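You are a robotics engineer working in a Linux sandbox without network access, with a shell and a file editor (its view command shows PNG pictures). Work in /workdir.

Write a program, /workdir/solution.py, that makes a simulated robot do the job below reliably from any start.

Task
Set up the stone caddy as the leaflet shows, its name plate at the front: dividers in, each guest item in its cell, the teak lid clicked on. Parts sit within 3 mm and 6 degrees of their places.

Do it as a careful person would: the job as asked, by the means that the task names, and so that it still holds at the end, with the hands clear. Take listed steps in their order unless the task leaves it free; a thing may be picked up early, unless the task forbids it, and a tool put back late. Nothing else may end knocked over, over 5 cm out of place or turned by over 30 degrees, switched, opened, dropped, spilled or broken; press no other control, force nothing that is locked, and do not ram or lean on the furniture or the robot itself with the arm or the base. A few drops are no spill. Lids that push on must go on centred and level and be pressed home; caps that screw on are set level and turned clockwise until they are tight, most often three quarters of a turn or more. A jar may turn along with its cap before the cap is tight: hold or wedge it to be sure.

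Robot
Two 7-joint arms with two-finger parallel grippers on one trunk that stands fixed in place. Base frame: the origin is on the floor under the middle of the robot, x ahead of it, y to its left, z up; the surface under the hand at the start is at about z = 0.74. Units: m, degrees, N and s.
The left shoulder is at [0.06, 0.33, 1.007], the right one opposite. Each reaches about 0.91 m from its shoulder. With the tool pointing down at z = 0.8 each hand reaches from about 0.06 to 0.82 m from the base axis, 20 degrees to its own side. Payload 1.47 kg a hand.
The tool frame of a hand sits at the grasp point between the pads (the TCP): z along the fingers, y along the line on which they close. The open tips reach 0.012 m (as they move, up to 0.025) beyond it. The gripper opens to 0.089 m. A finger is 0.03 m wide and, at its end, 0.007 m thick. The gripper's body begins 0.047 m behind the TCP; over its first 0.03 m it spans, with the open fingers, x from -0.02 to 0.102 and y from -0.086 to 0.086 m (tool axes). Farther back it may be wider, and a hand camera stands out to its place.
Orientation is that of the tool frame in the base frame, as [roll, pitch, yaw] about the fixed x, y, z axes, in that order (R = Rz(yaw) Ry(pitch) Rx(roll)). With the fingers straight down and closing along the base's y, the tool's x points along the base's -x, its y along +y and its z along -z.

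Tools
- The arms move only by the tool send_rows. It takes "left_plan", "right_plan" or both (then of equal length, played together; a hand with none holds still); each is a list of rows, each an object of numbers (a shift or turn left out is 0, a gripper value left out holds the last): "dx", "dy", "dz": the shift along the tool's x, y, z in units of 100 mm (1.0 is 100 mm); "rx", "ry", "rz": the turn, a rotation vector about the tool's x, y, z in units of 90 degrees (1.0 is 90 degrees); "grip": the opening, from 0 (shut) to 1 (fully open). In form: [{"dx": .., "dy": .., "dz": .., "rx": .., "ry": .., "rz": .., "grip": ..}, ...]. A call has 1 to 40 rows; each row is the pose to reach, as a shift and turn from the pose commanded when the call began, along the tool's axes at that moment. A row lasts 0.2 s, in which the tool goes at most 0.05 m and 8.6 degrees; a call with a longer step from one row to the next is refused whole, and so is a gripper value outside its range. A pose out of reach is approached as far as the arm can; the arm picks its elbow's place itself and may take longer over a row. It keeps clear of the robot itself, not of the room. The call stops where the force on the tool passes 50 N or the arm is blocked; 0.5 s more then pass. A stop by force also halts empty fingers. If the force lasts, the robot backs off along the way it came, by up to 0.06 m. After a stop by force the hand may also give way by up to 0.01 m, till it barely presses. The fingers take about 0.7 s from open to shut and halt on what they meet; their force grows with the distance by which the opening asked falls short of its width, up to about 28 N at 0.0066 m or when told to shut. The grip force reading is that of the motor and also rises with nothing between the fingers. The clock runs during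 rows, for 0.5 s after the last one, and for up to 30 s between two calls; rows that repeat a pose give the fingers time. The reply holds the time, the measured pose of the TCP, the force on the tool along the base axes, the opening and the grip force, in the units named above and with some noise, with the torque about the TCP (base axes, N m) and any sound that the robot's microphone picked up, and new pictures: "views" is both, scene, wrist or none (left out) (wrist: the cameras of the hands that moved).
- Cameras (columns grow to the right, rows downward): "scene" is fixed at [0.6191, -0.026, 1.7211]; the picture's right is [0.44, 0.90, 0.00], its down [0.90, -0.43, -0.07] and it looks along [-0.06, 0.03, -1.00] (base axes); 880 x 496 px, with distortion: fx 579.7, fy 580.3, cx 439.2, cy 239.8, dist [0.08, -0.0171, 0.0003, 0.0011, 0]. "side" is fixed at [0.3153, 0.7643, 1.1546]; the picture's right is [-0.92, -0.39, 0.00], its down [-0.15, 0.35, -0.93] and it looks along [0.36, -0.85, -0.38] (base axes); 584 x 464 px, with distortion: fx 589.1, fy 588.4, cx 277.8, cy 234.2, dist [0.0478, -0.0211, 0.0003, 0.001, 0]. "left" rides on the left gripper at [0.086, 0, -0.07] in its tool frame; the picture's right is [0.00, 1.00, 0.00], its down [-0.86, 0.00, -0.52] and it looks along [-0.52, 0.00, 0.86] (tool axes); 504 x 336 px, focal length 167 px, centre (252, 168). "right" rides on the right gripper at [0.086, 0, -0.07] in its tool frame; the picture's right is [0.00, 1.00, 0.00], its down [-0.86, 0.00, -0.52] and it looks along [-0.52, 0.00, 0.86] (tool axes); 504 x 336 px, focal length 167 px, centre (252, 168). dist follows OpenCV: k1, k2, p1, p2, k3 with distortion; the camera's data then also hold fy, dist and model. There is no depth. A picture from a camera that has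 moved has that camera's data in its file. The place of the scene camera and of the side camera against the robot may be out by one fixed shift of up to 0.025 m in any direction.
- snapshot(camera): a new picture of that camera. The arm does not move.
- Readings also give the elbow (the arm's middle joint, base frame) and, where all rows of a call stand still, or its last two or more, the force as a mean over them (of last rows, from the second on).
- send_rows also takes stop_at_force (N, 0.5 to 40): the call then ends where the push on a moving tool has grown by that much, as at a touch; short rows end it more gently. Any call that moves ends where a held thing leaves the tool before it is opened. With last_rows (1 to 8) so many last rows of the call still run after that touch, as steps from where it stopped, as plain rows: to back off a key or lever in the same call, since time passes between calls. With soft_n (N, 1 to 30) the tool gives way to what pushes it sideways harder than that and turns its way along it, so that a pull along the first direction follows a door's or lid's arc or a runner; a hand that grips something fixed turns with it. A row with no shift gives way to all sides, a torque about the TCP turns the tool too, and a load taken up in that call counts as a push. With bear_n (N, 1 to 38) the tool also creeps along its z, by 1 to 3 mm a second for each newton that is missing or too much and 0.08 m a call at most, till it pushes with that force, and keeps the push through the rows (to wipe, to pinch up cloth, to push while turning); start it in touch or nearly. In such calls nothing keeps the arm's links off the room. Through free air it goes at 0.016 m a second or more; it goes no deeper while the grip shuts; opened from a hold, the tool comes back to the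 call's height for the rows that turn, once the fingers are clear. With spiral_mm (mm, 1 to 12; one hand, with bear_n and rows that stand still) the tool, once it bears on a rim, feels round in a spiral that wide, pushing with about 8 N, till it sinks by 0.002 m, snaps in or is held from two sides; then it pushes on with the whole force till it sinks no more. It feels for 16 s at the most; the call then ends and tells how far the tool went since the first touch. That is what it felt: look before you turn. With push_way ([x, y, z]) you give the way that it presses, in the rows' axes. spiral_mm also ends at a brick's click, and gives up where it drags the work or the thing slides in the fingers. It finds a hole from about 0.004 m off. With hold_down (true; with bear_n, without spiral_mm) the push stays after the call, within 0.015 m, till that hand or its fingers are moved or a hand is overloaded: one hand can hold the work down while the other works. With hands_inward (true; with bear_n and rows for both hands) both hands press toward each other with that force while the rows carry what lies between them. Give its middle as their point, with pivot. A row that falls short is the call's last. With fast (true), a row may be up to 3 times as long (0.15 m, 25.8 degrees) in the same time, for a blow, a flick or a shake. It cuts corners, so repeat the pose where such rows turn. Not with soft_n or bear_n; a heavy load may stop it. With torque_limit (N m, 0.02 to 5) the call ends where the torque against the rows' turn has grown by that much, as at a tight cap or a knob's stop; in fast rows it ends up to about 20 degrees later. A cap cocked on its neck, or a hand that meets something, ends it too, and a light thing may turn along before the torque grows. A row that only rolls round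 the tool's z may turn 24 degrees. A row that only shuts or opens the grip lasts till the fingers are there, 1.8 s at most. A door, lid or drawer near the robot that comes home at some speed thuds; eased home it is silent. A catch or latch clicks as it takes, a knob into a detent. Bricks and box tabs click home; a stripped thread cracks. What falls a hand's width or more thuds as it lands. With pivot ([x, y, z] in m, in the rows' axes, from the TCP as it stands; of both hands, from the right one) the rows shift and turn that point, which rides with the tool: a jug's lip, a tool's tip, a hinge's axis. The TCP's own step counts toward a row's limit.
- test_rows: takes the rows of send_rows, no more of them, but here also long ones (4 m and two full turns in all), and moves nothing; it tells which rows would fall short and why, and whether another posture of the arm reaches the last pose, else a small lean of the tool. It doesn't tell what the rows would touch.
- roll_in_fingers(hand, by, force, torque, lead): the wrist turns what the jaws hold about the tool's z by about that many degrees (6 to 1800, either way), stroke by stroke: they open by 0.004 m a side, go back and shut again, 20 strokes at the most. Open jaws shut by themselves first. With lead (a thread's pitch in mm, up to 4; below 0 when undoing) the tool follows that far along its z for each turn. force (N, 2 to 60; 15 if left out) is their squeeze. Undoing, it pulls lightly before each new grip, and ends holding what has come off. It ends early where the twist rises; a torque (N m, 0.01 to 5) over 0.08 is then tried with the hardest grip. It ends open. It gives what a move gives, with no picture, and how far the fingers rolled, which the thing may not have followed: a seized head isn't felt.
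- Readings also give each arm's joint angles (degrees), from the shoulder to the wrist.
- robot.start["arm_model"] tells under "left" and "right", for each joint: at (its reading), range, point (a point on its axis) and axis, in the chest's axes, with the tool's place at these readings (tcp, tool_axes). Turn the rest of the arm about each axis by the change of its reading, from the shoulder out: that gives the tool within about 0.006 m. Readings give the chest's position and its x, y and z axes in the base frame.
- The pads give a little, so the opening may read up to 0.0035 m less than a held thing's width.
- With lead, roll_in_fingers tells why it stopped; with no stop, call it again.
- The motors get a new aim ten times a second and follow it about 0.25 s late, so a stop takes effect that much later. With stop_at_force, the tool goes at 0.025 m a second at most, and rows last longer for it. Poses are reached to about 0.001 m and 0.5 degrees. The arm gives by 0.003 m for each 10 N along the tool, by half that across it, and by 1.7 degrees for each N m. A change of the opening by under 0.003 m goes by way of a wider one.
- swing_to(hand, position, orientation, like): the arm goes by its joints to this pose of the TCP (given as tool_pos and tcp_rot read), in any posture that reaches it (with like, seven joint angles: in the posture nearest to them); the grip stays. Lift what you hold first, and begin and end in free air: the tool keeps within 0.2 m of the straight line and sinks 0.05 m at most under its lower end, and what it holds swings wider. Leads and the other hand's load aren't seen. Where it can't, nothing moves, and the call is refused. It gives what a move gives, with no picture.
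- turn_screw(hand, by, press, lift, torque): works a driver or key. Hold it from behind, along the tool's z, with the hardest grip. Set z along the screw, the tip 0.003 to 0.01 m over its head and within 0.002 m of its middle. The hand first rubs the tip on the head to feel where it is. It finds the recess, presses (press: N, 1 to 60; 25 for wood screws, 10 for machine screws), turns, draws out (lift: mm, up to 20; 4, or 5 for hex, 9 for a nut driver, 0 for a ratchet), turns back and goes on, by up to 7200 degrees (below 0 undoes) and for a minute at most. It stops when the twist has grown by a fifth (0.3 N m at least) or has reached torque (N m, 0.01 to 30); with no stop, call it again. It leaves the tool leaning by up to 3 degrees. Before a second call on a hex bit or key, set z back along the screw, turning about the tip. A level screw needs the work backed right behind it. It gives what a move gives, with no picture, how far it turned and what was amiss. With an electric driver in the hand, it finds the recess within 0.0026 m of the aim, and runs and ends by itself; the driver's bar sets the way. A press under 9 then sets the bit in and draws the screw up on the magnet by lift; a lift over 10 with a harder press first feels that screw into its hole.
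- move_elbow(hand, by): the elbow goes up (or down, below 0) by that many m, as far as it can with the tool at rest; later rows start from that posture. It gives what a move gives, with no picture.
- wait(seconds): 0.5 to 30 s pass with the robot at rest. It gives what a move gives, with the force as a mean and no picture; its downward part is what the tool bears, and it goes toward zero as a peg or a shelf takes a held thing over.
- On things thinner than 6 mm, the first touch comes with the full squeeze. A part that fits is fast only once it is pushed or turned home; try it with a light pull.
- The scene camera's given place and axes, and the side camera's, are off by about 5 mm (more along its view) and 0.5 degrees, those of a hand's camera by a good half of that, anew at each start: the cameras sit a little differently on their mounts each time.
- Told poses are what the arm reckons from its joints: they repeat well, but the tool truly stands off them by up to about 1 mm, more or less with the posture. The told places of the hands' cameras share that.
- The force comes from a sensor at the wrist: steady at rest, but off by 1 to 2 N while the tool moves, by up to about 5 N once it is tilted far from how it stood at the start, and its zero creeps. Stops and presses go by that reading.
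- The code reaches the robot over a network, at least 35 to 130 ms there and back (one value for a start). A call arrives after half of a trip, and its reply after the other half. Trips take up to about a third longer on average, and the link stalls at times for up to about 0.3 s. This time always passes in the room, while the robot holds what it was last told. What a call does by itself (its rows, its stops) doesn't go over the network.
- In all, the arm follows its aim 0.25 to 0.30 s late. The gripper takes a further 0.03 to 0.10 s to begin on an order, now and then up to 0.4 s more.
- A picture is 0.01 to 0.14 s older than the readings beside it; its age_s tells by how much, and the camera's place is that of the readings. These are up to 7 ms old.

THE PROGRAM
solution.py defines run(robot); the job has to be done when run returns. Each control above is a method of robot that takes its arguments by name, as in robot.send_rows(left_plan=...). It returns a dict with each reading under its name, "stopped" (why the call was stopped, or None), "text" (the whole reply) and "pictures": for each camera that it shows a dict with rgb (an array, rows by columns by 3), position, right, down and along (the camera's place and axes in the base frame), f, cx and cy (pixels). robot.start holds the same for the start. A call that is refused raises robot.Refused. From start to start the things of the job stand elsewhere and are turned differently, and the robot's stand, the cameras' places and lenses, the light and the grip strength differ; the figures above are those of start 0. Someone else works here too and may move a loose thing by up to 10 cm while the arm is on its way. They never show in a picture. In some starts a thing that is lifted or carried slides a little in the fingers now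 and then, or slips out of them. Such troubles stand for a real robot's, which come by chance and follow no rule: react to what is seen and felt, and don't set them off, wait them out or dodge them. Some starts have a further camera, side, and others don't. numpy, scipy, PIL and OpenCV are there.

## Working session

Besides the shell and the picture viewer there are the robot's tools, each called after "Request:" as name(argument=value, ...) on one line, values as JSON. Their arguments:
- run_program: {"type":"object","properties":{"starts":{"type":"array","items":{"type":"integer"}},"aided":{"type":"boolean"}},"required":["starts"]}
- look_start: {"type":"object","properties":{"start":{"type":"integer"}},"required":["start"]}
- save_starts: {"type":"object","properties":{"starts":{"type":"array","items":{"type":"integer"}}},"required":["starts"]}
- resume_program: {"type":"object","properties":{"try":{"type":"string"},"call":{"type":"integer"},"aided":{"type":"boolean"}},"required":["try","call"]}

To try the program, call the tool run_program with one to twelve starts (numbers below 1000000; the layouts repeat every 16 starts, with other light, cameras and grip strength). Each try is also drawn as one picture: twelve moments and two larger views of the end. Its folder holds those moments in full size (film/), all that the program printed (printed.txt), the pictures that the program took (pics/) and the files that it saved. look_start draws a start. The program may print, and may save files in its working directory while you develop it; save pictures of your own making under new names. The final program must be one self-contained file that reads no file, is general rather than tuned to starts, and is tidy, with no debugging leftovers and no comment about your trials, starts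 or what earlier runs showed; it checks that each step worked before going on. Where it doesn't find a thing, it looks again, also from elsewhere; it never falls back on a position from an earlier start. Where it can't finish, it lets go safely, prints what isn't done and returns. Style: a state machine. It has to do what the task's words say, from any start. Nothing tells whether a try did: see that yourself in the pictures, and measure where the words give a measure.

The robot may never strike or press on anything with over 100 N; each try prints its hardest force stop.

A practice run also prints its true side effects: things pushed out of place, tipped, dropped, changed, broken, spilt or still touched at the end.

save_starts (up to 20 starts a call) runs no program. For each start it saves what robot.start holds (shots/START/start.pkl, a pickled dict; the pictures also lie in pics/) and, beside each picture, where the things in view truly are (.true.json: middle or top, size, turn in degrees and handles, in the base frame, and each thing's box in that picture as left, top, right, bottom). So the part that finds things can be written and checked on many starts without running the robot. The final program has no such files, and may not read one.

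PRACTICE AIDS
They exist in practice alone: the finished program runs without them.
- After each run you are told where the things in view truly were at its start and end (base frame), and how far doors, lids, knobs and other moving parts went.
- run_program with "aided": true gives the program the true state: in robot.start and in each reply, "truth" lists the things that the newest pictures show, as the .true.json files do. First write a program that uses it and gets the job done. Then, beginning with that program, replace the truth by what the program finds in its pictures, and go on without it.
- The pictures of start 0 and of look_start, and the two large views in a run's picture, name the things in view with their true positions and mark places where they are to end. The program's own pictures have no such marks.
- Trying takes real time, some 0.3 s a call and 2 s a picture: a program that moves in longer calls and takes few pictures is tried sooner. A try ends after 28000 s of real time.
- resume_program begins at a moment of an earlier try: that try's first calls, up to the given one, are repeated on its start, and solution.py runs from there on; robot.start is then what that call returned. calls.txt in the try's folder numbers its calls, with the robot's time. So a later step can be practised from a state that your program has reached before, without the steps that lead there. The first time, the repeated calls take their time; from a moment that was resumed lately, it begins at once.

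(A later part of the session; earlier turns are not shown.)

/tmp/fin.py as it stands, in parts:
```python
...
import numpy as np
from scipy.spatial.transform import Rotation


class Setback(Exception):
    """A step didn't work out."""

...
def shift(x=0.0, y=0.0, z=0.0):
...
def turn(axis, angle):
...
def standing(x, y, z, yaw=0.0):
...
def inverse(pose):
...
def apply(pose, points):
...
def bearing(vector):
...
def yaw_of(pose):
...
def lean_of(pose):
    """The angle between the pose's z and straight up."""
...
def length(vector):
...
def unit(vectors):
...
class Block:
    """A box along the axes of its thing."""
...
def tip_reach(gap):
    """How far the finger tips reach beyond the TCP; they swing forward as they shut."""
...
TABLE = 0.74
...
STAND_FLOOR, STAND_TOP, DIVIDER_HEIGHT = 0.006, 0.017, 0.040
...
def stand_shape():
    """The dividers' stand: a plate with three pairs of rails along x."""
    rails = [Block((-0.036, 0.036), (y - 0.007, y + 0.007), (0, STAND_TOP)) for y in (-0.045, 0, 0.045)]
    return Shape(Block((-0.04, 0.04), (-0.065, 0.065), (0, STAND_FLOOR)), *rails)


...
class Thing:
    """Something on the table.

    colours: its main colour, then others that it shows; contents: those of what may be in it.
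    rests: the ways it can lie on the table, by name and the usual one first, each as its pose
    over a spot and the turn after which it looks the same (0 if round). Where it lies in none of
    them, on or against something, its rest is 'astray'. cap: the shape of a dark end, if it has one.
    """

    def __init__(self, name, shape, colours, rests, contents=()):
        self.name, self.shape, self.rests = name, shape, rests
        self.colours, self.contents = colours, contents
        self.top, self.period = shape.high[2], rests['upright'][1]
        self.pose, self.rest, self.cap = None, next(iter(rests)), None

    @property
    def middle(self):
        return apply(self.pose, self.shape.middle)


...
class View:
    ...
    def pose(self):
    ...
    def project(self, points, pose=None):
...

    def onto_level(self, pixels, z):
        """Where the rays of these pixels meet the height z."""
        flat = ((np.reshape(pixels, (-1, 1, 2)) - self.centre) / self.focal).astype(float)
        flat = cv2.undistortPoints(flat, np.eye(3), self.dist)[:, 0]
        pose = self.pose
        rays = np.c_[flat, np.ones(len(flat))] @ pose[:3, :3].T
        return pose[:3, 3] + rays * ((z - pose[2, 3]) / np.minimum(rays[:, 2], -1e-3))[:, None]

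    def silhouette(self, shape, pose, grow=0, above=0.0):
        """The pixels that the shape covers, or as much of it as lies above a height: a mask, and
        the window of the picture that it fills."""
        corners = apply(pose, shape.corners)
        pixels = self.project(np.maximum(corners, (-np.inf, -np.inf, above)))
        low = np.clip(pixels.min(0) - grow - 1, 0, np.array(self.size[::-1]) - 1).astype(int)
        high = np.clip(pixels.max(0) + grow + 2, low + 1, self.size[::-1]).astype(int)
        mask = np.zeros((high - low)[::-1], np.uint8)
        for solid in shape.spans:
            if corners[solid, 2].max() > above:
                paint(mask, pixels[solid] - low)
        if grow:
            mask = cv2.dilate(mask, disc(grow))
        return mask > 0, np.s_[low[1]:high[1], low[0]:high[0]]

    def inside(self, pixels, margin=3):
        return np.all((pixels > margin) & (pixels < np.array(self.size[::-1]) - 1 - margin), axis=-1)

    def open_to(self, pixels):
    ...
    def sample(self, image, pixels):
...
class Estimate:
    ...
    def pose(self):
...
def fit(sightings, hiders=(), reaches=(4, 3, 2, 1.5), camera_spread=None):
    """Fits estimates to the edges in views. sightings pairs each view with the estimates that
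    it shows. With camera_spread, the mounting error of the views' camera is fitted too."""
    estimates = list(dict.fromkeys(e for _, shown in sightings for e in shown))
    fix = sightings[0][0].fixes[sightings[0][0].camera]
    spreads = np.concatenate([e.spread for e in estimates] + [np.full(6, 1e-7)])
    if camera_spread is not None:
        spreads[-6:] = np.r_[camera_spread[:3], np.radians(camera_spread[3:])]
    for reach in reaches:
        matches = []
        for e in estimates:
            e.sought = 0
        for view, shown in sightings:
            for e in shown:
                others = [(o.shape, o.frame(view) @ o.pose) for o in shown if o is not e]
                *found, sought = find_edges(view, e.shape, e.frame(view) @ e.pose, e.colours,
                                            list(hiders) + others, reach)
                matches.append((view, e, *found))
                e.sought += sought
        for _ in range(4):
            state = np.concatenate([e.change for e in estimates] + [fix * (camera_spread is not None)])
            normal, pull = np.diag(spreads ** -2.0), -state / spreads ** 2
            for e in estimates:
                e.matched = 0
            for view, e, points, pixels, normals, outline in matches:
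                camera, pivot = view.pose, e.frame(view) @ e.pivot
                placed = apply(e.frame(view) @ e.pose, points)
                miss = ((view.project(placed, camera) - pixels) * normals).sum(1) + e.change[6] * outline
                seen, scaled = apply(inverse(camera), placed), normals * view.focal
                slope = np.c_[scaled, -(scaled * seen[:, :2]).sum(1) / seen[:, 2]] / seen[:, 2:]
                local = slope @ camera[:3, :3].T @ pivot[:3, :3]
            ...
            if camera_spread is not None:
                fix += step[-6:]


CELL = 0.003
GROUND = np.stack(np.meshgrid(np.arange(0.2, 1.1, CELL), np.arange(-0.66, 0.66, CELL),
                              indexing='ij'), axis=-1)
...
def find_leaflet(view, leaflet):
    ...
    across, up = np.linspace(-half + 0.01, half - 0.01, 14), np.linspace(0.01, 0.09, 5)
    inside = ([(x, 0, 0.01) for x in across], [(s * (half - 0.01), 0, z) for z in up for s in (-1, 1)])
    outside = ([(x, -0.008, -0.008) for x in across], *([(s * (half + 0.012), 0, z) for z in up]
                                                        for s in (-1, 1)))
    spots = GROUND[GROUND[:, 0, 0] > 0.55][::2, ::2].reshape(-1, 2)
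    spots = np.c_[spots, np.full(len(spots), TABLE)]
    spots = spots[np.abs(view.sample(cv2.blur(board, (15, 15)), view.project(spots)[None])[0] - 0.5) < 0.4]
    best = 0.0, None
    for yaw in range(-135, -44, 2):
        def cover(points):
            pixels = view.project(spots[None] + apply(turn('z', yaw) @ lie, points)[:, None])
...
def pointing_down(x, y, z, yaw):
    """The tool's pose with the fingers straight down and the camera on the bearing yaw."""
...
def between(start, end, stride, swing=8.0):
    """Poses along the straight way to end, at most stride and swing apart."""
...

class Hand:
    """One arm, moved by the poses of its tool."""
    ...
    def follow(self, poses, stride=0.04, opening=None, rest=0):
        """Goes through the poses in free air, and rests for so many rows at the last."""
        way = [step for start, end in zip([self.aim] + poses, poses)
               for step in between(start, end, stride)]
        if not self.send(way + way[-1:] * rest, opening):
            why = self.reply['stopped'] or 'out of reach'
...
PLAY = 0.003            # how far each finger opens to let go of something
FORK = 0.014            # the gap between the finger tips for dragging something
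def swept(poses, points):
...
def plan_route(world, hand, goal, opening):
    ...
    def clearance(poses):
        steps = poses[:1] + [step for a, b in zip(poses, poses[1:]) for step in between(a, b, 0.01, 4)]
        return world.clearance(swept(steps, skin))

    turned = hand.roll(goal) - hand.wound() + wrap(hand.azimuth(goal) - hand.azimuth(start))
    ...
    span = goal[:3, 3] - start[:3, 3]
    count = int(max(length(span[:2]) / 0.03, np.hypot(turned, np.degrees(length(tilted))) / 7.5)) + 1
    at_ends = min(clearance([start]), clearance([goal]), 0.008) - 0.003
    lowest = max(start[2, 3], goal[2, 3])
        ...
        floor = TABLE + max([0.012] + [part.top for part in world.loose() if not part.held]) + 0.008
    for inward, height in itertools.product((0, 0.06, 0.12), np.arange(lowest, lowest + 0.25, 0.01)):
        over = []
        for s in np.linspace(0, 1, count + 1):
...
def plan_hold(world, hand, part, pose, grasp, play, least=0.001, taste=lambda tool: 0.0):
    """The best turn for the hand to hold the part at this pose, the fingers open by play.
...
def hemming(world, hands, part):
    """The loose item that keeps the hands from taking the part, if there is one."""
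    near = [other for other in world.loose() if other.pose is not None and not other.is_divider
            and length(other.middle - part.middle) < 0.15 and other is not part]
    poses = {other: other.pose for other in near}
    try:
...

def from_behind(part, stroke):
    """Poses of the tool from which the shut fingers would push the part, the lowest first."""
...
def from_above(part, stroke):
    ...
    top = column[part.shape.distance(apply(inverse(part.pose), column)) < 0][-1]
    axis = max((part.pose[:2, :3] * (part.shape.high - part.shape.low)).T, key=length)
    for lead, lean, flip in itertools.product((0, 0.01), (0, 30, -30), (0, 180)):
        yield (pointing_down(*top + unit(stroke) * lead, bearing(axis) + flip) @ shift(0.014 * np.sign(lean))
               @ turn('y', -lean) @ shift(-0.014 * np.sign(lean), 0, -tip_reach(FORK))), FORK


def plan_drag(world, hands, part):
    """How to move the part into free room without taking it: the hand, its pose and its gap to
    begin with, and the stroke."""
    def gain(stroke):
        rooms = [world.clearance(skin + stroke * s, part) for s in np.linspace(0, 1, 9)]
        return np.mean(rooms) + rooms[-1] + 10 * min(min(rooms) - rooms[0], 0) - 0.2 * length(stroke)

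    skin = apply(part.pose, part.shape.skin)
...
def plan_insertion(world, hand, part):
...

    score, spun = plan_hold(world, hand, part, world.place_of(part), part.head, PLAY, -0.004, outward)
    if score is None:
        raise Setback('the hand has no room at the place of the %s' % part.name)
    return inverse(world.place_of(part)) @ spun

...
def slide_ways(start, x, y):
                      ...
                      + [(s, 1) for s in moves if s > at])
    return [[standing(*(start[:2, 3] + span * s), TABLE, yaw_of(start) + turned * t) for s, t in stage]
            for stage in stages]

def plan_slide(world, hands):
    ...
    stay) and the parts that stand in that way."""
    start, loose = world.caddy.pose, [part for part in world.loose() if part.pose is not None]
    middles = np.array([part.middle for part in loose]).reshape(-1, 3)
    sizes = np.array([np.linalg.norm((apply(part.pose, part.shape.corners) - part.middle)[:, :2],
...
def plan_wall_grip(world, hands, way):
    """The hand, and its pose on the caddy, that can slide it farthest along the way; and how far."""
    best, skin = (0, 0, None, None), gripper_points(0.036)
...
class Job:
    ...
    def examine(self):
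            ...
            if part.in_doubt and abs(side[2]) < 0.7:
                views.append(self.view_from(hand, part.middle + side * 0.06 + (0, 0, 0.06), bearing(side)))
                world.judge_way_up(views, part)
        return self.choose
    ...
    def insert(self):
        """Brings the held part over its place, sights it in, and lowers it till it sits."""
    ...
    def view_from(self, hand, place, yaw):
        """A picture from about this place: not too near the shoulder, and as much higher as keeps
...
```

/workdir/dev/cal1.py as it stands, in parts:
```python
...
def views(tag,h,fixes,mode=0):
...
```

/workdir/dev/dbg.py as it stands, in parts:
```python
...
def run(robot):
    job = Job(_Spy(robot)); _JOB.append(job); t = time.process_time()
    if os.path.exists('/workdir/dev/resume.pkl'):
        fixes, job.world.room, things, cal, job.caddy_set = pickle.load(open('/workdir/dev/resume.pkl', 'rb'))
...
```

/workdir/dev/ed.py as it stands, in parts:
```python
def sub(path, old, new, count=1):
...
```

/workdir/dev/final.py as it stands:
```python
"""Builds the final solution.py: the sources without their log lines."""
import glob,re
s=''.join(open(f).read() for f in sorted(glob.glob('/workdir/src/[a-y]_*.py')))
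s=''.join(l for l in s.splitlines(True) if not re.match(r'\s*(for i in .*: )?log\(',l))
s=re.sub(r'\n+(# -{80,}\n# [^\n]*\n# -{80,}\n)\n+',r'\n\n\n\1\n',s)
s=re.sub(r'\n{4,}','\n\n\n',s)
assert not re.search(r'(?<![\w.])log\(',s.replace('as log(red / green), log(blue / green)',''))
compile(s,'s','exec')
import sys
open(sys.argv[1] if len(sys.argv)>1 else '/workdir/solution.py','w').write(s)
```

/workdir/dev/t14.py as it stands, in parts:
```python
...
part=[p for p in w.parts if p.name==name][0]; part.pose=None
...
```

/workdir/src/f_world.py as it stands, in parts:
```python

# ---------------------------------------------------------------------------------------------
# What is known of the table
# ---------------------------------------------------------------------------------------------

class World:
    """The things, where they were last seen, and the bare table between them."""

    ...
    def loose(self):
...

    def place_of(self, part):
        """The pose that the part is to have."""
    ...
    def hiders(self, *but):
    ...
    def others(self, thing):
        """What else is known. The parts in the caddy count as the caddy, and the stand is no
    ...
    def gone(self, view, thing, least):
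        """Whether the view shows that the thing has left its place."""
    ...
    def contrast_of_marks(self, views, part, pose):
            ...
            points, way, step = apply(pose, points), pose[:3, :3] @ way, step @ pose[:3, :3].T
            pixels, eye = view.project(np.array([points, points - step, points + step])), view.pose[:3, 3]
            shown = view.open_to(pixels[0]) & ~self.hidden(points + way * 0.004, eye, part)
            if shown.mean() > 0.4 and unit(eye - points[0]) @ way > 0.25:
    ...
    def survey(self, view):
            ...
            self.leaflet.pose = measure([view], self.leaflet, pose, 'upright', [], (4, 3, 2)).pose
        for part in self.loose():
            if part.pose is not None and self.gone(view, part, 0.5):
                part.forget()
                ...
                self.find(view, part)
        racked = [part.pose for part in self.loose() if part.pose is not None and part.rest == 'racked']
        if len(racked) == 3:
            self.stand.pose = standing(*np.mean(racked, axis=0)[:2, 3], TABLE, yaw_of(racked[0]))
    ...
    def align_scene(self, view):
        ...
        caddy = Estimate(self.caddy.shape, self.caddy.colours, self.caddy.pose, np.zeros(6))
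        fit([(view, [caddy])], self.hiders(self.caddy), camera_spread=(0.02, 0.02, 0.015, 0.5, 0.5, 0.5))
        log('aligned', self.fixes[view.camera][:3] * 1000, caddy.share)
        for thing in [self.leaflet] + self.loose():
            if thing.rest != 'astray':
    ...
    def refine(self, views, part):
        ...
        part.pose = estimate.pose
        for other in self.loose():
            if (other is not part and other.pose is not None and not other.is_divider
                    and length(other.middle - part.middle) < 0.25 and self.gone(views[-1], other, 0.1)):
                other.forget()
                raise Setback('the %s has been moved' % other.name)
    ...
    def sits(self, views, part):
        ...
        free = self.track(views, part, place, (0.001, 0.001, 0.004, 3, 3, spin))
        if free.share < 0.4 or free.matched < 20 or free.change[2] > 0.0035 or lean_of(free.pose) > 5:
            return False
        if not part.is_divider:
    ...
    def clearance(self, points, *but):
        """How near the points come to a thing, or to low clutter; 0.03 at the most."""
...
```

```bash
cd /workdir; cat > /tmp/e.py <<'EOF'
import sys; sys.path.insert(0,'/workdir/dev')
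from ed import *
sub('src/a_head.py', '''from scipy.spatial.transform import Rotation



class''', '''from scipy.spatial.transform import Rotation


class''')
sub('src/c_parts.py', """    rails = [Block((-0.036, 0.036), (y - 0.007, y + 0.007), (0, STAND_TOP)) for y in (-0.045, 0, 0.045)]
""", """    rails = [Block((-0.036, 0.036), (y - 0.007, y + 0.007), (0, STAND_TOP))
             for y in (-0.045, 0, 0.045)]
""")
sub('src/c_parts.py', """its rest is 'astray'. cap: the shape of a dark end, if it has one.""", """its rest is 'astray'.
    cap: the shape of its dark end, if it has one.""")
between('src/d_vision.py', "    def onto_level(", "    def silhouette(", "")
sub('src/d_vision.py', """        return np.all((pixels > margin) & (pixels < np.array(self.size[::-1]) - 1 - margin), axis=-1)
""", """        last = np.array(self.size[::-1]) - 1
        return np.all((pixels > margin) & (pixels < last - margin), axis=-1)
""")
sub('src/d_vision.py', """    fix = sightings[0][0].fixes[sightings[0][0].camera]
""", """    fix = np.zeros(6)
""")
sub('src/d_vision.py', """    if camera_spread is not None:
        spreads[-6:] =""", """    if camera_spread is not None:
        fix = sightings[0][0].fixes[sightings[0][0].camera]
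        spreads[-6:] =""")
sub('src/d_vision.py', """ + [fix * (camera_spread is not None)])""", """ + [fix])""")
sub('src/d_vision.py', """            if camera_spread is not None:
                fix += step[-6:]""", """            fix += step[-6:]""")
sub('src/d_vision.py', """                miss = ((view.project(placed, camera) - pixels) * normals).sum(1) + e.change[6] * outline
""", """                miss = ((view.project(placed, camera) - pixels) * normals).sum(1)
                miss += e.change[6] * outline
""")
sub('src/e_search.py', """CELL = 0.003
""", """# ---------------------------------------------------------------------------------------------
# Finding things by their colours
# ---------------------------------------------------------------------------------------------

CELL = 0.003        # the step of GROUND, a grid over the table
""")
between('src/e_search.py', "    inside = ([(x, 0, 0.01)", "    best = 0.0, None", """    inside = ([(x, 0, 0.01) for x in across],
              [(s * (half - 0.01), 0, z) for z in up for s in (-1, 1)])
    outside = ([(x, -0.008, -0.008) for x in across],
               *([(s * (half + 0.012), 0, z) for z in up] for s in (-1, 1)))
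    spots = GROUND[GROUND[:, 0, 0] > 0.55][::2, ::2].reshape(-1, 2)
    spots = np.c_[spots, np.full(len(spots), TABLE)]
    round_about = view.sample(cv2.blur(board, (15, 15)), view.project(spots)[None])[0]
    spots = spots[np.abs(round_about - 0.5) < 0.4]
""")
sub('src/f_world.py', """            pixels, eye = view.project(np.array([points, points - step, points + step])), view.pose[:3, 3]
""", """            pixels = view.project(np.array([points, points - step, points + step]))
            eye = view.pose[:3, 3]
""")
sub('src/f_world.py', """        racked = [part.pose for part in self.loose() if part.pose is not None and part.rest == 'racked']
""", """        racked = [part.pose for part in self.lying() if part.rest == 'racked']
""")
sub('src/f_world.py', """    def place_of(self, part):""", """    def lying(self, *but):
        \"\"\"The loose parts that are known to be somewhere.\"\"\"
        return [part for part in self.loose() if part.pose is not None and part not in but]

    def place_of(self, part):""")
sub('src/f_world.py', """        for part in self.loose():
            if part.pose is not None and self.gone(view, part, 0.5):""", """        for part in self.lying():
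            if self.gone(view, part, 0.5):""")
sub('src/f_world.py', """        fit([(view, [caddy])], self.hiders(self.caddy), camera_spread=(0.02, 0.02, 0.015, 0.5, 0.5, 0.5))
""", """        fit([(view, [caddy])], self.hiders(self.caddy),
            camera_spread=(0.02, 0.02, 0.015, 0.5, 0.5, 0.5))
""")
sub('src/f_world.py', """        for other in self.loose():
            if (other is not part and other.pose is not None and not other.is_divider
                    and length(other.middle - part.middle) < 0.25 and self.gone(views[-1], other, 0.1)):
""", """        for other in self.lying(part):
            near = not other.is_divider and length(other.middle - part.middle) < 0.25
            if near and self.gone(views[-1], other, 0.1):
""")
sub('src/f_world.py', """        if free.share < 0.4 or free.matched < 20 or free.change[2] > 0.0035 or lean_of(free.pose) > 5:
""", """        seen = free.share >= 0.4 and free.matched >= 20
        if not seen or free.change[2] > 0.0035 or lean_of(free.pose) > 5:
""")
sub('src/h_planning.py', """        steps = poses[:1] + [step for a, b in zip(poses, poses[1:]) for step in between(a, b, 0.01, 4)]
        return world.clearance(swept(steps, skin))
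""", """        return world.clearance(swept(poses[:1] + through(poses, 0.01, 4), skin))
""")
sub('src/g_arms.py', """class Hand:""", """def through(poses, stride, swing=8.0):
    \"\"\"The same, from the first of the poses through all the others.\"\"\"
    return [step for a, b in zip(poses, poses[1:]) for step in between(a, b, stride, swing)]


class Hand:""")
sub('src/g_arms.py', """        way = [step for start, end in zip([self.aim] + poses, poses)
               for step in between(start, end, stride)]
""", """        way = through([self.aim] + poses, stride)
""")
sub('src/h_planning.py', """    count = int(max(length(span[:2]) / 0.03, np.hypot(turned, np.degrees(length(tilted))) / 7.5)) + 1
""", """    swing = np.hypot(turned, np.degrees(length(tilted)))
    count = int(max(length(span[:2]) / 0.03, swing / 7.5)) + 1
""")
sub('src/h_planning.py', """    for inward, height in itertools.product((0, 0.06, 0.12), np.arange(lowest, lowest + 0.25, 0.01)):
""", """    for inward, height in itertools.product((0, 0.06, 0.12), lowest + np.arange(0, 0.25, 0.01)):
""")
sub('src/h_planning.py', """    near = [other for other in world.loose() if other.pose is not None and not other.is_divider
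            and length(other.middle - part.middle) < 0.15 and other is not part]
""", """    near = [other for other in world.lying(part)
            if not other.is_divider and length(other.middle - part.middle) < 0.15]
""")
between('src/h_planning.py', "    axis = max((part.pose[:2, :3] * (part.shape.high - part.shape.low)).T, key=length)\n    for lead", "def plan_drag", """    for lead, lean, flip in itertools.product((0, 0.01), (0, 30, -30), (0, 180)):
        tips = pointing_down(*top + unit(stroke) * lead, lengthwise(part) + flip)
        corner = shift(0.014 * np.sign(lean))
        yield tips @ corner @ turn('y', -lean) @ inverse(corner) @ shift(z=-tip_reach(FORK)), FORK


""")
sub('src/h_planning.py', """def from_behind(part, stroke):""", """def lengthwise(part):
    \"\"\"The bearing along which the part, seen from above, is longest.\"\"\"
    return bearing(max((part.pose[:2, :3] * (part.shape.high - part.shape.low)).T, key=length))


def from_behind(part, stroke):""")
sub('src/h_planning.py', """        return np.mean(rooms) + rooms[-1] + 10 * min(min(rooms) - rooms[0], 0) - 0.2 * length(stroke)
""", """        squeeze = max(rooms[0] - min(rooms), 0)
        return np.mean(rooms) + rooms[-1] - 10 * squeeze - 0.2 * length(stroke)
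""")
sub('src/h_planning.py', """    axis = max((part.pose[:2, :3] * (part.shape.high - part.shape.low)).T, key=length)
    strokes = [apply(turn('z', bearing(axis) + heading), (size, 0, 0))""", """    strokes = [apply(turn('z', lengthwise(part) + heading), (size, 0, 0))""")
sub('src/h_planning.py', """    score, spun = plan_hold(world, hand, part, world.place_of(part), part.head, PLAY, -0.004, outward)
""", """    place = world.place_of(part)
    score, spun = plan_hold(world, hand, part, place, part.head, PLAY, -0.004, outward)
""")
sub('src/h_planning.py', """    return inverse(world.place_of(part)) @ spun""", """    return inverse(place) @ spun""")
sub('src/h_planning.py', """    return [[standing(*(start[:2, 3] + span * s), TABLE, yaw_of(start) + turned * t) for s, t in stage]
            for stage in stages]""", """    return [[standing(*(start[:2, 3] + span * s), TABLE, yaw_of(start) + turned * t)
             for s, t in stage] for stage in stages]""")
sub('src/h_planning.py', """    start, loose = world.caddy.pose, [part for part in world.loose() if part.pose is not None]
""", """    start, loose = world.caddy.pose, world.lying()
""")
sub('src/h_planning.py', '''    """The hand, and its pose on the caddy, that can slide it farthest along the way; and how far."""''', '''    """The hand that can slide the caddy farthest along the way, its pose on it, and how far."""''')
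sub('src/i_job.py', """                views.append(self.view_from(hand, part.middle + side * 0.06 + (0, 0, 0.06), bearing(side)))
""", """                place = part.middle + side * 0.06 + (0, 0, 0.06)
                views.append(self.view_from(hand, place, bearing(side)))
""")
EOF
python /tmp/e.py; python dev/final.py /tmp/fin.py; awk 'length>100{print FILENAME":"NR": "length": "$0}' /tmp/fin.py; dev/build.sh dev/dbg.py; cd dev; python t14.py 033_start19 170 shampoo | head -3
```

```text
193 [ 0.52406667 -0.0653      0.79      ] [ 0.50806667 -0.0813      0.762     ] [ 0.53606667 -0.0493      0.818     ]
locate shampoo astray 0.84 0.78 332 [520.1  -61.35 800.25] z [-0.01  0.01  1.  ]
locate shampoo astray 0.84 0.77 331 [520.08 -61.3  800.16] z [-0.01  0.    1.  ]
```

Request:
run_program(starts=[26,27,28,29,30,31,32,33,34,35,36,37], aided=true)

```text
start 26: the program ran to its end; ended at 857 s after 382 calls; force stops 0; side effects: none; picture: runs/034_start26/film.png
truly, at the start (base frame, m): stone caddy middle [0.602, 0.014, 0.76], turned -75.0 degrees; long divider middle [0.572, 0.182, 0.766], turned -63.0 degrees; short divider middle [0.612, 0.203, 0.766], turned -63.0 degrees; short divider middle [0.652, 0.223, 0.766], turned -63.0 degrees; guest shampoo bottle middle [0.722, 0.015, 0.786], turned 179.0 degrees; guest body lotion bottle middle [0.778, -0.262, 0.786], turned 36.0 degrees; guest shower gel bottle middle [0.669, -0.317, 0.786], turned -153.0 degrees; bath salts box middle [0.758, -0.128, 0.769], turned 32.0 degrees; shower cap box middle [0.488, 0.007, 0.769], turned 72.0 degrees; cotton jar middle [0.635, -0.135, 0.766], turned 173.0 degrees; teak lid middle [0.507, -0.162, 0.747], turned -35.0 degrees; divider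 stand middle [0.612, 0.203, 0.748], turned -63.0 degrees
truly, at the end (base frame, m): stone caddy middle [0.563, 0.002, 0.76], turned -90.0 degrees; long divider middle [0.563, 0.002, 0.774], turned -90.0 degrees; short divider middle [0.563, 0.024, 0.774], turned 0.0 degrees; short divider middle [0.563, -0.021, 0.774], turned 0.0 degrees; guest shampoo bottle middle [0.586, 0.045, 0.8], turned -105.0 degrees; guest body lotion bottle middle [0.585, 0.002, 0.8], turned 97.0 degrees; guest shower gel bottle middle [0.585, -0.044, 0.8], turned 148.0 degrees; bath salts box middle [0.54, 0.046, 0.783], turned -179.0 degrees; shower cap box middle [0.54, -0.044, 0.783], turned -89.0 degrees; cotton jar middle [0.543, 0.002, 0.78], turned -21.0 degrees; teak lid middle [0.543, 0.002, 0.807], turned 131.0 degrees
The caddy is set up.

start 27: the program ran to its end; ended at 888 s after 398 calls; force stops 0; side effects: none; picture: runs/034_start27/film.png
truly, at the start (base frame, m): stone caddy middle [0.761, 0.189, 0.76], turned 99.0 degrees; long divider middle [0.593, 0.378, 0.766], turned -61.0 degrees; short divider middle [0.632, 0.4, 0.766], turned -61.0 degrees; short divider middle [0.671, 0.422, 0.766], turned -61.0 degrees; guest shampoo bottle middle [0.582, 0.124, 0.786], turned 174.0 degrees; guest body lotion bottle middle [0.725, 0.025, 0.786], turned -52.0 degrees; guest shower gel bottle middle [0.497, -0.178, 0.786], turned -95.0 degrees; bath salts box middle [0.597, 0.264, 0.769], turned -164.0 degrees; shower cap box middle [0.458, 0.088, 0.769], turned 39.0 degrees; cotton jar middle [0.796, 0.06, 0.766], turned -97.0 degrees; teak lid middle [0.534, -0.058, 0.747], turned -76.0 degrees; divider stand middle [0.632, 0.4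, 0.748], turned -61.0 degrees
truly, at the end (base frame, m): stone caddy middle [0.68, 0.198, 0.76], turned -91.0 degrees; long divider middle [0.68, 0.198, 0.774], turned -91.0 degrees; short divider middle [0.68, 0.22, 0.774], turned -1.0 degrees; short divider middle [0.679, 0.176, 0.774], turned -1.0 degrees; guest shampoo bottle middle [0.703, 0.243, 0.8], turned -127.0 degrees; guest body lotion bottle middle [0.703, 0.198, 0.8], turned -83.0 degrees; guest shower gel bottle middle [0.703, 0.153, 0.8], turned -111.0 degrees; bath salts box middle [0.659, 0.243, 0.783], turned 179.0 degrees; shower cap box middle [0.657, 0.155, 0.783], turned 89.0 degrees; cotton jar middle [0.66, 0.198, 0.78], turned -81.0 degrees; teak lid middle [0.66, 0.198, 0.807], turned -33.0 degrees; divider stand middle [0.632, 0.4, 0.748], turned -61.0 degrees
The caddy is set up.

start 28: the program ran to its end; ended at 836 s after 377 calls; force stops 0; side effects: none; picture: runs/034_start28/film.png
truly, at the start (base frame, m): stone caddy middle [0.596, 0.085, 0.76], turned -179.0 degrees; long divider middle [0.505, 0.273, 0.766], turned -74.0 degrees; short divider middle [0.548, 0.286, 0.766], turned -74.0 degrees; short divider middle [0.591, 0.298, 0.766], turned -74.0 degrees; guest shampoo bottle middle [0.501, -0.023, 0.786], turned -33.0 degrees; guest body lotion bottle middle [0.732, 0.016, 0.786], turned 23.0 degrees; guest shower gel bottle middle [0.756, -0.337, 0.786], turned 64.0 degrees; bath salts box middle [0.727, -0.082, 0.769], turned 4.0 degrees; shower cap box middle [0.706, -0.179, 0.769], turned -162.0 degrees; cotton jar middle [0.6, -0.067, 0.766], turned 133.0 degrees; teak lid middle [0.424, 0.009, 0.747], turned 147.0 degrees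; divider stand middle [0.548, 0.286, 0.748], turned -74.0 degrees
truly, at the end (base frame, m): stone caddy middle [0.54, 0.061, 0.76], turned -90.0 degrees; long divider middle [0.54, 0.061, 0.774], turned -91.0 degrees; short divider middle [0.54, 0.084, 0.774], turned 0.0 degrees; short divider middle [0.539, 0.039, 0.774], turned -1.0 degrees; guest shampoo bottle middle [0.563, 0.107, 0.8], turned -5.0 degrees; guest body lotion bottle middle [0.561, 0.061, 0.8], turned -7.0 degrees; guest shower gel bottle middle [0.563, 0.016, 0.8], turned 4.0 degrees; bath salts box middle [0.517, 0.106, 0.783], turned 180.0 degrees; shower cap box middle [0.516, 0.016, 0.783], turned 0.0 degrees; cotton jar middle [0.519, 0.061, 0.78], turned -78.0 degrees; teak lid middle [0.519, 0.061, 0.807], turned 12.0 degrees; divider stand middle [0.547, 0.285, 0.748], turned -74.0 degrees
Setback: the fingers met something beside the wall of the caddy
The caddy is set up.

start 29: the program ran to its end; ended at 757 s after 348 calls; force stops 0; side effects: none; picture: runs/034_start29/film.png
truly, at the start (base frame, m): stone caddy middle [0.682, 0.035, 0.76], turned 71.0 degrees; long divider middle [0.567, 0.262, 0.766], turned -68.0 degrees; short divider middle [0.609, 0.279, 0.766], turned -68.0 degrees; short divider middle [0.651, 0.296, 0.766], turned -68.0 degrees; guest shampoo bottle middle [0.496, 0.039, 0.786], turned 170.0 degrees; guest body lotion bottle middle [0.486, -0.152, 0.786], turned -101.0 degrees; guest shower gel bottle middle [0.717, -0.233, 0.786], turned -175.0 degrees; bath salts box middle [0.493, -0.059, 0.769], turned 66.0 degrees; shower cap box middle [0.605, -0.173, 0.769], turned -88.0 degrees; cotton jar middle [0.727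, -0.309, 0.766], turned -105.0 degrees; teak lid middle [0.556, -0.116, 0.747], turned 5.0 degrees; divider stand middle [0.609, 0.279, 0.748], turned -68.0 degrees
truly, at the end (base frame, m): stone caddy middle [0.52, 0.079, 0.76], turned -89.0 degrees; long divider middle [0.52, 0.079, 0.774], turned -89.0 degrees; short divider middle [0.52, 0.101, 0.774], turned 1.0 degrees; short divider middle [0.52, 0.056, 0.774], turned 1.0 degrees; guest shampoo bottle middle [0.543, 0.123, 0.8], turned 170.0 degrees; guest body lotion bottle middle [0.542, 0.079, 0.8], turned -70.0 degrees; guest shower gel bottle middle [0.543, 0.034, 0.8], turned 111.0 degrees; bath salts box middle [0.497, 0.123, 0.783], turned -179.0 degrees; shower cap box middle [0.498, 0.034, 0.783], turned 91.0 degrees; cotton jar middle [0.499, 0.079, 0.78], turned 78.0 degrees; teak lid middle [0.499, 0.079, 0.807], turned 156.0 degrees; divider stand middle [0.609, 0.279, 0.748], turned -68.0 degrees
The caddy is set up.

start 30: the program ran to its end; ended at 780 s after 352 calls; force stops 0; side effects: none; picture: runs/034_start30/film.png
truly, at the start (base frame, m): stone caddy middle [0.642, 0.043, 0.76], turned 59.0 degrees; long divider middle [0.6, 0.313, 0.766], turned -127.0 degrees; short divider middle [0.636, 0.286, 0.766], turned -127.0 degrees; short divider middle [0.672, 0.259, 0.766], turned -127.0 degrees; guest shampoo bottle middle [0.767, 0.037, 0.786], turned 105.0 degrees; guest body lotion bottle middle [0.53, -0.219, 0.786], turned 81.0 degrees; guest shower gel bottle middle [0.63, -0.28, 0.786], turned -60.0 degrees; bath salts box middle [0.649, -0.199, 0.769], turned 109.0 degrees; shower cap box middle [0.473, -0.244, 0.769], turned -170.0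 degrees; cotton jar middle [0.508, 0.075, 0.766], turned 150.0 degrees; teak lid middle [0.638, -0.095, 0.747], turned -8.0 degrees
truly, at the end (base frame, m): stone caddy middle [0.559, 0.016, 0.76], turned -90.0 degrees; long divider middle [0.559, 0.016, 0.774], turned 90.0 degrees; short divider middle [0.559, 0.039, 0.774], turned -180.0 degrees; short divider middle [0.559, -0.006, 0.774], turned -179.0 degrees; guest shampoo bottle middle [0.583, 0.06, 0.8], turned 165.0 degrees; guest body lotion bottle middle [0.583, 0.017, 0.8], turned 126.0 degrees; guest shower gel bottle middle [0.582, -0.028, 0.8], turned -120.0 degrees; bath salts box middle [0.536, 0.061, 0.783], turned -90.0 degrees; shower cap box middle [0.538, -0.029, 0.783], turned 0.0 degrees; cotton jar middle [0.538, 0.017, 0.78], turned -12.0 degrees; teak lid middle [0.539, 0.017, 0.808], turned -173.0 degrees
Setback: the cotton jar is not where it was
The caddy is set up.

start 31: the program ran to its end; ended at 715 s after 331 calls; force stops 0; side effects: none; picture: runs/034_start31/film.png
truly, at the start (base frame, m): stone caddy middle [0.674, 0.043, 0.76], turned -170.0 degrees; long divider middle [0.629, 0.233, 0.766], turned -106.0 degrees; short divider middle [0.672, 0.22, 0.766], turned -106.0 degrees; short divider middle [0.715, 0.207, 0.766], turned -106.0 degrees; guest shampoo bottle middle [0.564, -0.235, 0.786], turned -76.0 degrees; guest body lotion bottle middle [0.514, -0.126, 0.786], turned 34.0 degrees; guest shower gel bottle middle [0.644, -0.351, 0.786], turned -171.0 degrees; bath salts box middle [0.43, -0.051, 0.769], turned 128.0 degrees; shower cap box middle [0.72, -0.227, 0.769], turned 164.0 degrees; cotton jar middle [0.416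, -0.196, 0.766], turned 18.0 degrees; teak lid middle [0.632, -0.149, 0.747], turned -105.0 degrees; divider stand middle [0.672, 0.22, 0.748], turned -106.0 degrees
truly, at the end (base frame, m): stone caddy middle [0.562, 0.022, 0.76], turned -90.0 degrees; long divider middle [0.562, 0.022, 0.774], turned 90.0 degrees; short divider middle [0.562, 0.044, 0.774], turned 180.0 degrees; short divider middle [0.562, -0.001, 0.774], turned 180.0 degrees; guest shampoo bottle middle [0.586, 0.066, 0.8], turned -34.0 degrees; guest body lotion bottle middle [0.584, 0.023, 0.8], turned 64.0 degrees; guest shower gel bottle middle [0.585, -0.023, 0.8], turned 129.0 degrees; bath salts box middle [0.541, 0.068, 0.783], turned -90.0 degrees; shower cap box middle [0.539, -0.023, 0.783], turned 1.0 degrees; cotton jar middle [0.541, 0.023, 0.78], turned -175.0 degrees; teak lid middle [0.541, 0.023, 0.807], turned 60.0 degrees
Setback: the cotton jar does not sit at its place
The caddy is set up.

start 32: the program ran to its end; ended at 824 s after 374 calls; force stops 0; side effects: none; picture: runs/034_start32/film.png
truly, at the start (base frame, m): stone caddy middle [0.625, 0.125, 0.76], turned -39.0 degrees; long divider middle [0.543, 0.318, 0.766], turned -86.0 degrees; short divider middle [0.587, 0.321, 0.766], turned -86.0 degrees; short divider middle [0.632, 0.325, 0.766], turned -86.0 degrees; guest shampoo bottle middle [0.452, 0.104, 0.786], turned -179.0 degrees; guest body lotion bottle middle [0.439, -0.028, 0.786], turned -90.0 degrees; guest shower gel bottle middle [0.673, -0.151, 0.786], turned 167.0 degrees; bath salts box middle [0.778, -0.168, 0.769], turned -146.0 degrees; shower cap box middle [0.627, -0.283, 0.769], turned 92.0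 degrees; cotton jar middle [0.595, -0.037, 0.766], turned -38.0 degrees; teak lid middle [0.521, -0.047, 0.747], turned 37.0 degrees; divider stand middle [0.587, 0.321, 0.748], turned -86.0 degrees
truly, at the end (base frame, m): stone caddy middle [0.521, 0.082, 0.76], turned -89.0 degrees; long divider middle [0.521, 0.082, 0.774], turned -89.0 degrees; short divider middle [0.521, 0.059, 0.774], turned 1.0 degrees; short divider middle [0.521, 0.104, 0.774], turned 1.0 degrees; guest shampoo bottle middle [0.543, 0.128, 0.8], turned -108.0 degrees; guest body lotion bottle middle [0.545, 0.083, 0.8], turned -75.0 degrees; guest shower gel bottle middle [0.544, 0.036, 0.8], turned 92.0 degrees; bath salts box middle [0.497, 0.127, 0.783], turned 0.0 degrees; shower cap box middle [0.498, 0.037, 0.783], turned -89.0 degrees; cotton jar middle [0.5, 0.081, 0.78], turned 112.0 degrees; teak lid middle [0.5, 0.081, 0.807], turned -82.0 degrees; divider stand middle [0.587, 0.321, 0.748], turned -86.0 degrees
The caddy is set up.

start 33: the program ran to its end; ended at 703 s after 325 calls; force stops 0; side effects: none; picture: runs/034_start33/film.png
truly, at the start (base frame, m): stone caddy middle [0.608, -0.014, 0.76], turned -96.0 degrees; long divider middle [0.486, 0.222, 0.766], turned -116.0 degrees; short divider middle [0.527, 0.203, 0.766], turned -116.0 degrees; short divider middle [0.567, 0.183, 0.766], turned -116.0 degrees; guest shampoo bottle middle [0.585, -0.168, 0.786], turned -139.0 degrees; guest body lotion bottle middle [0.366, -0.262, 0.786], turned -23.0 degrees; guest shower gel bottle middle [0.419, -0.195, 0.786], turned 147.0 degrees; bath salts box middle [0.386, 0.002, 0.769], turned 8.0 degrees; shower cap box middle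 [0.501, -0.15, 0.769], turned 14.0 degrees; cotton jar middle [0.481, -0.397, 0.766], turned 5.0 degrees; teak lid middle [0.498, -0.232, 0.747], turned -60.0 degrees; divider stand middle [0.527, 0.203, 0.748], turned -116.0 degrees
truly, at the end (base frame, m): stone caddy middle [0.561, -0.017, 0.76], turned -90.0 degrees; long divider middle [0.561, -0.017, 0.774], turned 90.0 degrees; short divider middle [0.56, -0.039, 0.774], turned 180.0 degrees; short divider middle [0.561, 0.005, 0.774], turned 180.0 degrees; guest shampoo bottle middle [0.584, 0.028, 0.8], turned -94.0 degrees; guest body lotion bottle middle [0.584, -0.017, 0.8], turned 22.0 degrees; guest shower gel bottle middle [0.584, -0.062, 0.8], turned 71.0 degrees; bath salts box middle [0.538, 0.027, 0.783], turned -91.0 degrees; shower cap box middle [0.538, -0.061, 0.783], turned -180.0 degrees; cotton jar middle [0.54, -0.017, 0.78], turned -161.0 degrees; teak lid middle [0.54, -0.017, 0.807], turned 104.0 degrees; divider stand middle [0.527, 0.203, 0.748], turned -116.0 degrees
The caddy is set up.

start 34: the program ran to its end; ended at 929 s after 426 calls; force stops 0; side effects: none; picture: runs/034_start34/film.png
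truly, at the start (base frame, m): stone caddy middle [0.591, 0.058, 0.76], turned 11.0 degrees; long divider middle [0.577, 0.296, 0.766], turned -102.0 degrees; short divider middle [0.621, 0.286, 0.766], turned -102.0 degrees; short divider middle [0.665, 0.277, 0.766], turned -102.0 degrees; guest shampoo bottle middle [0.756, -0.182, 0.786], turned 65.0 degrees; guest body lotion bottle middle [0.513, -0.052, 0.786], turned -136.0 degrees; guest shower gel bottle middle [0.668, -0.375, 0.786], turned 51.0 degrees; bath salts box middle [0.748, 0.028, 0.769], turned 3.0 degrees; shower cap box middle [0.431, -0.033, 0.769], turned -87.0 degrees; cotton jar middle [0.563, 0.176, 0.766], turned -39.0 degrees; teak lid middle [0.615, -0.08, 0.747], turned -129.0 degrees; divider stand middle [0.621, 0.286, 0.748], turned -102.0 degrees
truly, at the end (base frame, m): stone caddy middle [0.54, 0.04, 0.76], turned -89.0 degrees; long divider middle [0.54, 0.041, 0.774], turned 91.0 degrees; short divider middle [0.54, 0.018, 0.774], turned -179.0 degrees; short divider middle [0.539, 0.063, 0.774], turned -179.0 degrees; guest shampoo bottle middle [0.562, 0.085, 0.8], turned 110.0 degrees; guest body lotion bottle middle [0.562, 0.041, 0.8], turned -110.0 degrees; guest shower gel bottle middle [0.564, -0.003, 0.8], turned -9.0 degrees; bath salts box middle [0.518, 0.085, 0.783], turned -179.0 degrees; shower cap box middle [0.519, -0.005, 0.783], turned 91.0 degrees; cotton jar middle [0.519, 0.041, 0.78], turned 156.0 degrees; teak lid middle [0.519, 0.041, 0.807], turned 67.0 degrees
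Setback: the left hand was stopped: stopped in row 10 (left hand): the held thing left the tool; the commanded pose is now the measured one
The caddy is set up.

start 35: the program ran to its end; ended at 749 s after 353 calls; force stops 0; side effects: none; picture: runs/034_start35/film.png
truly, at the start (base frame, m): stone caddy middle [0.596, -0.046, 0.76], turned -96.0 degrees; long divider middle [0.541, 0.12, 0.766], turned -74.0 degrees; short divider middle [0.585, 0.132, 0.766], turned -74.0 degrees; short divider middle [0.628, 0.144, 0.766], turned -74.0 degrees; guest shampoo bottle middle [0.679, -0.42, 0.786], turned 117.0 degrees; guest body lotion bottle middle [0.695, -0.211, 0.786], turned -108.0 degrees; guest shower gel bottle middle [0.74, -0.071, 0.786], turned 29.0 degrees; bath salts box middle [0.599, -0.251, 0.769], turned -102.0 degrees; shower cap box middle [0.671, -0.313, 0.769], turned -142.0 degrees; cotton jar middle [0.466, -0.173, 0.766], turned -20.0 degrees; teak lid middle [0.535, -0.186, 0.747], turned -176.0 degrees; divider stand middle [0.585, 0.132, 0.748], turned -74.0 degrees
truly, at the end (base frame, m): stone caddy middle [0.54, -0.056, 0.76], turned -90.0 degrees; long divider middle [0.54, -0.056, 0.774], turned -90.0 degrees; short divider middle [0.54, -0.034, 0.774], turned 0.0 degrees; short divider middle [0.541, -0.079, 0.774], turned 0.0 degrees; guest shampoo bottle middle [0.563, -0.011, 0.8], turned -167.0 degrees; guest body lotion bottle middle [0.563, -0.056, 0.8], turned -59.0 degrees; guest shower gel bottle middle [0.562, -0.101, 0.8], turned -48.0 degrees; bath salts box middle [0.516, -0.011, 0.783], turned 90.0 degrees; shower cap box middle [0.518, -0.101, 0.783], turned 0.0 degrees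; cotton jar middle [0.519, -0.054, 0.78], turned 146.0 degrees; teak lid middle [0.519, -0.054, 0.807], turned 65.0 degrees
Setback: the bath salts is not where it was
The caddy is set up.

start 36: the program ran to its end; ended at 754 s after 341 calls; force stops 0; side effects: none; picture: runs/034_start36/film.png
truly, at the start (base frame, m): stone caddy middle [0.61, 0.078, 0.76], turned 105.0 degrees; long divider middle [0.632, 0.299, 0.766], turned -104.0 degrees; short divider middle [0.675, 0.288, 0.766], turned -104.0 degrees; short divider middle [0.719, 0.277, 0.766], turned -104.0 degrees; guest shampoo bottle middle [0.513, 0.271, 0.786], turned -5.0 degrees; guest body lotion bottle middle [0.676, -0.127, 0.786], turned 126.0 degrees; guest shower gel bottle middle [0.753, -0.212, 0.786], turned -16.0 degrees; bath salts box middle [0.403, 0.114, 0.769], turned -136.0 degrees; shower cap box middle [0.476, 0.045, 0.769], turned 77.0 degrees; cotton jar middle [0.731, -0.003, 0.766], turned 157.0 degrees; teak lid middle [0.468, -0.079, 0.747], turned -111.0 degrees; divider stand middle [0.675, 0.288, 0.748], turned -104.0 degrees
truly, at the end (base frame, m): stone caddy middle [0.579, 0.002, 0.76], turned -90.0 degrees; long divider middle [0.579, 0.002, 0.774], turned 90.0 degrees; short divider middle [0.579, 0.024, 0.774], turned -179.0 degrees; short divider middle [0.58, -0.02, 0.774], turned -179.0 degrees; guest shampoo bottle middle [0.601, 0.049, 0.8], turned 41.0 degrees; guest body lotion bottle middle [0.601, 0.002, 0.8], turned 111.0 degrees; guest shower gel bottle middle [0.601, -0.044, 0.8], turned -90.0 degrees; bath salts box middle [0.557, 0.047, 0.783], turned 90.0 degrees; shower cap box middle [0.558, -0.042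, 0.783], turned -89.0 degrees; cotton jar middle [0.559, 0.003, 0.78], turned -54.0 degrees; teak lid middle [0.559, 0.003, 0.807], turned 39.0 degrees
The caddy is set up.

start 37: the program ran to its end; ended at 884 s after 400 calls; force stops 0; side effects: none; picture: runs/034_start37/film.png
truly, at the start (base frame, m): stone caddy middle [0.625, 0.068, 0.76], turned -121.0 degrees; long divider middle [0.503, 0.28, 0.766], turned -129.0 degrees; short divider middle [0.539, 0.252, 0.766], turned -129.0 degrees; short divider middle [0.574, 0.224, 0.766], turned -129.0 degrees; guest shampoo bottle middle [0.612, -0.066, 0.786], turned 160.0 degrees; guest body lotion bottle middle [0.782, -0.049, 0.786], turned -40.0 degrees; guest shower gel bottle middle [0.46, -0.166, 0.786], turned -34.0 degrees; bath salts box middle [0.594, -0.193, 0.769], turned 130.0 degrees; shower cap box middle [0.871, -0.237, 0.769], turned -69.0 degrees; cotton jar middle [0.485, 0.099, 0.766], turned 49.0 degrees; teak lid middle [0.699, -0.12, 0.747], turned -115.0 degrees; divider stand middle [0.539, 0.252, 0.748], turned -129.0 degrees
truly, at the end (base frame, m): stone caddy middle [0.582, 0.007, 0.76], turned -90.0 degrees; long divider middle [0.582, 0.007, 0.774], turned 90.0 degrees; short divider middle [0.582, 0.03, 0.774], turned -180.0 degrees; short divider middle [0.582, -0.015, 0.774], turned -180.0 degrees; guest shampoo bottle middle [0.605, 0.052, 0.8], turned -174.0 degrees; guest body lotion bottle middle [0.606, 0.006, 0.8], turned 5.0 degrees; guest shower gel bottle middle [0.605, -0.037, 0.8], turned -109.0 degrees; bath salts box middle [0.559, 0.052, 0.783], turned -90.0 degrees; shower cap box middle [0.559, -0.038, 0.783], turned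 90.0 degrees; cotton jar middle [0.56, 0.007, 0.78], turned -101.0 degrees; teak lid middle [0.56, 0.007, 0.807], turned 50.0 degrees; divider stand middle [0.538, 0.252, 0.748], turned -128.0 degrees
The caddy is set up.
```

```bash
cd /workdir; ls runs/034_start30; cat dev/show.sh; for r in runs/034_*; do echo "$r: $(grep -c 'snap' $r/log.txt) snaps, $(grep -c thud $r/log.txt) thuds; $(grep cpu $r/log.txt)"; done; grep -n -A14 '> press' runs/034_start30/log.txt | cut -c1-200
```

```text
calls.txt
film
film.png
fits
log.txt
pics
printed.txt
solution.py
views
#!/bin/bash
# show.sh run from to [more grep -v patterns]
grep -v -e ' find ' -e ' merit scene' -e '> survey' -e '> choose' -e '> check' -e '> recover' /workdir/runs/$1/log.txt | awk -v a=$2 -v b=$3 '$1>=a && $1<=b' | awk '/ locate /{n++; if(n>2) next} !/ locate /{n=0} {print}' | sed 's/the commanded pose is now the measured one//; s/first short divider/S1/g; s/second short divider/S2/g; s/long divider/L/g' | cut -c1-165
runs/034_start26: 1 snaps, 0 thuds; 857 #382 cpu 30.91
runs/034_start27: 1 snaps, 0 thuds; 888 #398 cpu 44.05
runs/034_start28: 1 snaps, 0 thuds; 836 #377 cpu 41.91
runs/034_start29: 1 snaps, 0 thuds; 757 #348 cpu 36.74
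runs/034_start30: 1 snaps, 0 thuds; 779 #352 cpu 38.15
runs/034_start31: 1 snaps, 0 thuds; 715 #331 cpu 27.33
runs/034_start32: 1 snaps, 0 thuds; 824 #374 cpu 38.12
runs/034_start33: 1 snaps, 0 thuds; 703 #325 cpu 25.51
runs/034_start34: 1 snaps, 0 thuds; 929 #426 cpu 45.88
runs/034_start35: 1 snaps, 0 thuds; 749 #353 cpu 29.50
runs/034_start36: 1 snaps, 0 thuds; 754 #341 cpu 29.75
runs/034_start37: 1 snaps, 0 thuds; 883 #400 cpu 37.44
342:760 #341 > press teak lid right
343-765 #343   ! send_rows stopped in row 10 (right hand): the force on the tool changed by as much as was asked; the commanded pose now lies on the row's line, as far along as the tool got {'heard': 
344-766 #344 press 2.00 [-0.32 0.40 0.64] [-0.10 -0.10 3.50]
345-767 #345 press 4.00 [0.28 0.70 0.64] [-0.80 -0.90 7.00]
346-768 #346 press 6.00 [0.38 0.70 0.54] [-1.00 -0.60 9.60]
347-769 #347 press 8.00 [0.78 1.20 0.44] [-1.60 -1.80 12.90]
348-770 #348 press 10.00 [0.98 1.80 0.44] [-1.80 -1.80 15.70]
349-771 #349 > survey teak lid right
350-779 #352 > choose teak lid right
351-779 #352 > finish None right
352-779 #352 cpu 38.15
```

```bash
cd /workdir; grep -n -B8 -A8 'EXC' runs/034_start28/log.txt | cut -c1-220; echo; grep -n -B12 -A14 'EXC' runs/034_start31/log.txt | cut -c1-220
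```

```text
142-90 #27 refine shampoo merit 0.96 share 0.94 301 climb [0.00 0.00] moved [-0.09 0.26] 0.00 at [500.94 -23.29]
143-95 #31 grip shampoo 24.80 22.60 slant 0.00 lean 0.00 play 12.00
144-97 #32 > put_right shampoo right
145-97 #32 > set_down shampoo right
146-106 #36 > survey shampoo right
147-113 #39 > choose shampoo right
148-113 #39 > slide None right
149-122 #42 caddy False [0.62 -6.23] 216 263 0.15 [-0.05 1.32 -2.21] [0.06 0.32 0.17]
150:125 #44   EXC Setback('the fingers met something beside the wall of the caddy')
151-125 #44 > recover None right
152-125 #44 > survey None right
153-132 #47   TRUE caddy [68.97 33.82 -0.10] tilt 0
154-132 #47 merit scene caddy 0.07
155-132 #47 find scene caddy upright 0.93 1.00 [664.38 111.71 740.00]
156-132 #47 find scene caddy upright 0.93 1.00 [664.38 111.71 740.00]
157-132 #47 > choose None right
158-132 #47 > slide None right

217-561 #259 > pick_to_insert cotton jar right
218-571 #262 refine cotton jar merit 0.96 share 0.64 151 climb [0.00 0.00] moved [0.29 -0.26] 0.00 at [416.14 -196.95]
219-577 #265 refine cotton jar merit 0.98 share 0.70 299 climb [0.00 0.00] moved [0.08 0.67] 0.00 at [416.22 -196.27]
220-582 #269 grip cotton jar 28.80 16.40 slant 0.00 lean 0.00 play 12.00
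221-583 #270 > insert cotton jar right
222-592 #273   true-hold [0.11 0.43 0.66] tilt 1
223-592 #273 hold cotton jar [-0.03 0.22 -0.33] [-0.06 -0.00 -0.00] 56 84
224-592 #273 track caddy [0.04 -0.06 -0.00] [-0.00 -0.00 0.09] 150 156
225-605 #278 lower cotton jar at [-0.32 0.40 -3.61] [-0.00 0.20 0.08]
226-607 #279    push [-0.42 0.51 -3.51] [0.18 0.16 -2.03] [0.07 -0.00 0.01]
227-609 #281 > check cotton jar right
228-611 #283 track cotton jar [-0.19 0.81 3.63] [0.37 -1.54 -0.00] 108 143
229:611 #283   EXC Setback('the cotton jar does not sit at its place')
230-611 #283 > recover cotton jar right
231-611 #283 > survey cotton jar right
232-619 #286   TRUE missing cotton jar [([0.54, 0.022, 0.78], -175.0, 0)]
233-619 #286 > choose cotton jar right
234-619 #286 > examine cotton jar left
235-619 #286 spot 0.02 [617.00 -141.00] [540.20 22.48 784.26]
236-642 #293 track cotton jar [0.49 -0.20 0.00] [0.49 0.29 0.00] 259 368
237-642 #293 track cotton jar [0.55 -0.34 -0.00] [0.00 0.00 -0.00] 255 365
238-642 #293 > survey cotton jar left
239-648 #296 > choose cotton jar left
240-648 #296 > pick_to_insert teak lid right
241-658 #299 refine teak lid merit 0.92 share 0.99 88 climb [0.00 0.00] moved [-0.22 0.98] 0.00 at [631.97 -149.10]
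242-664 #302 refine teak lid merit 0.92 share 0.87 177 climb [0.00 0.00] moved [-0.13 -0.03] 0.00 at [631.84 -149.13]
243-669 #306 grip teak lid 36.10 17.10 slant 0.00 lean 0.00 play 12.00
```

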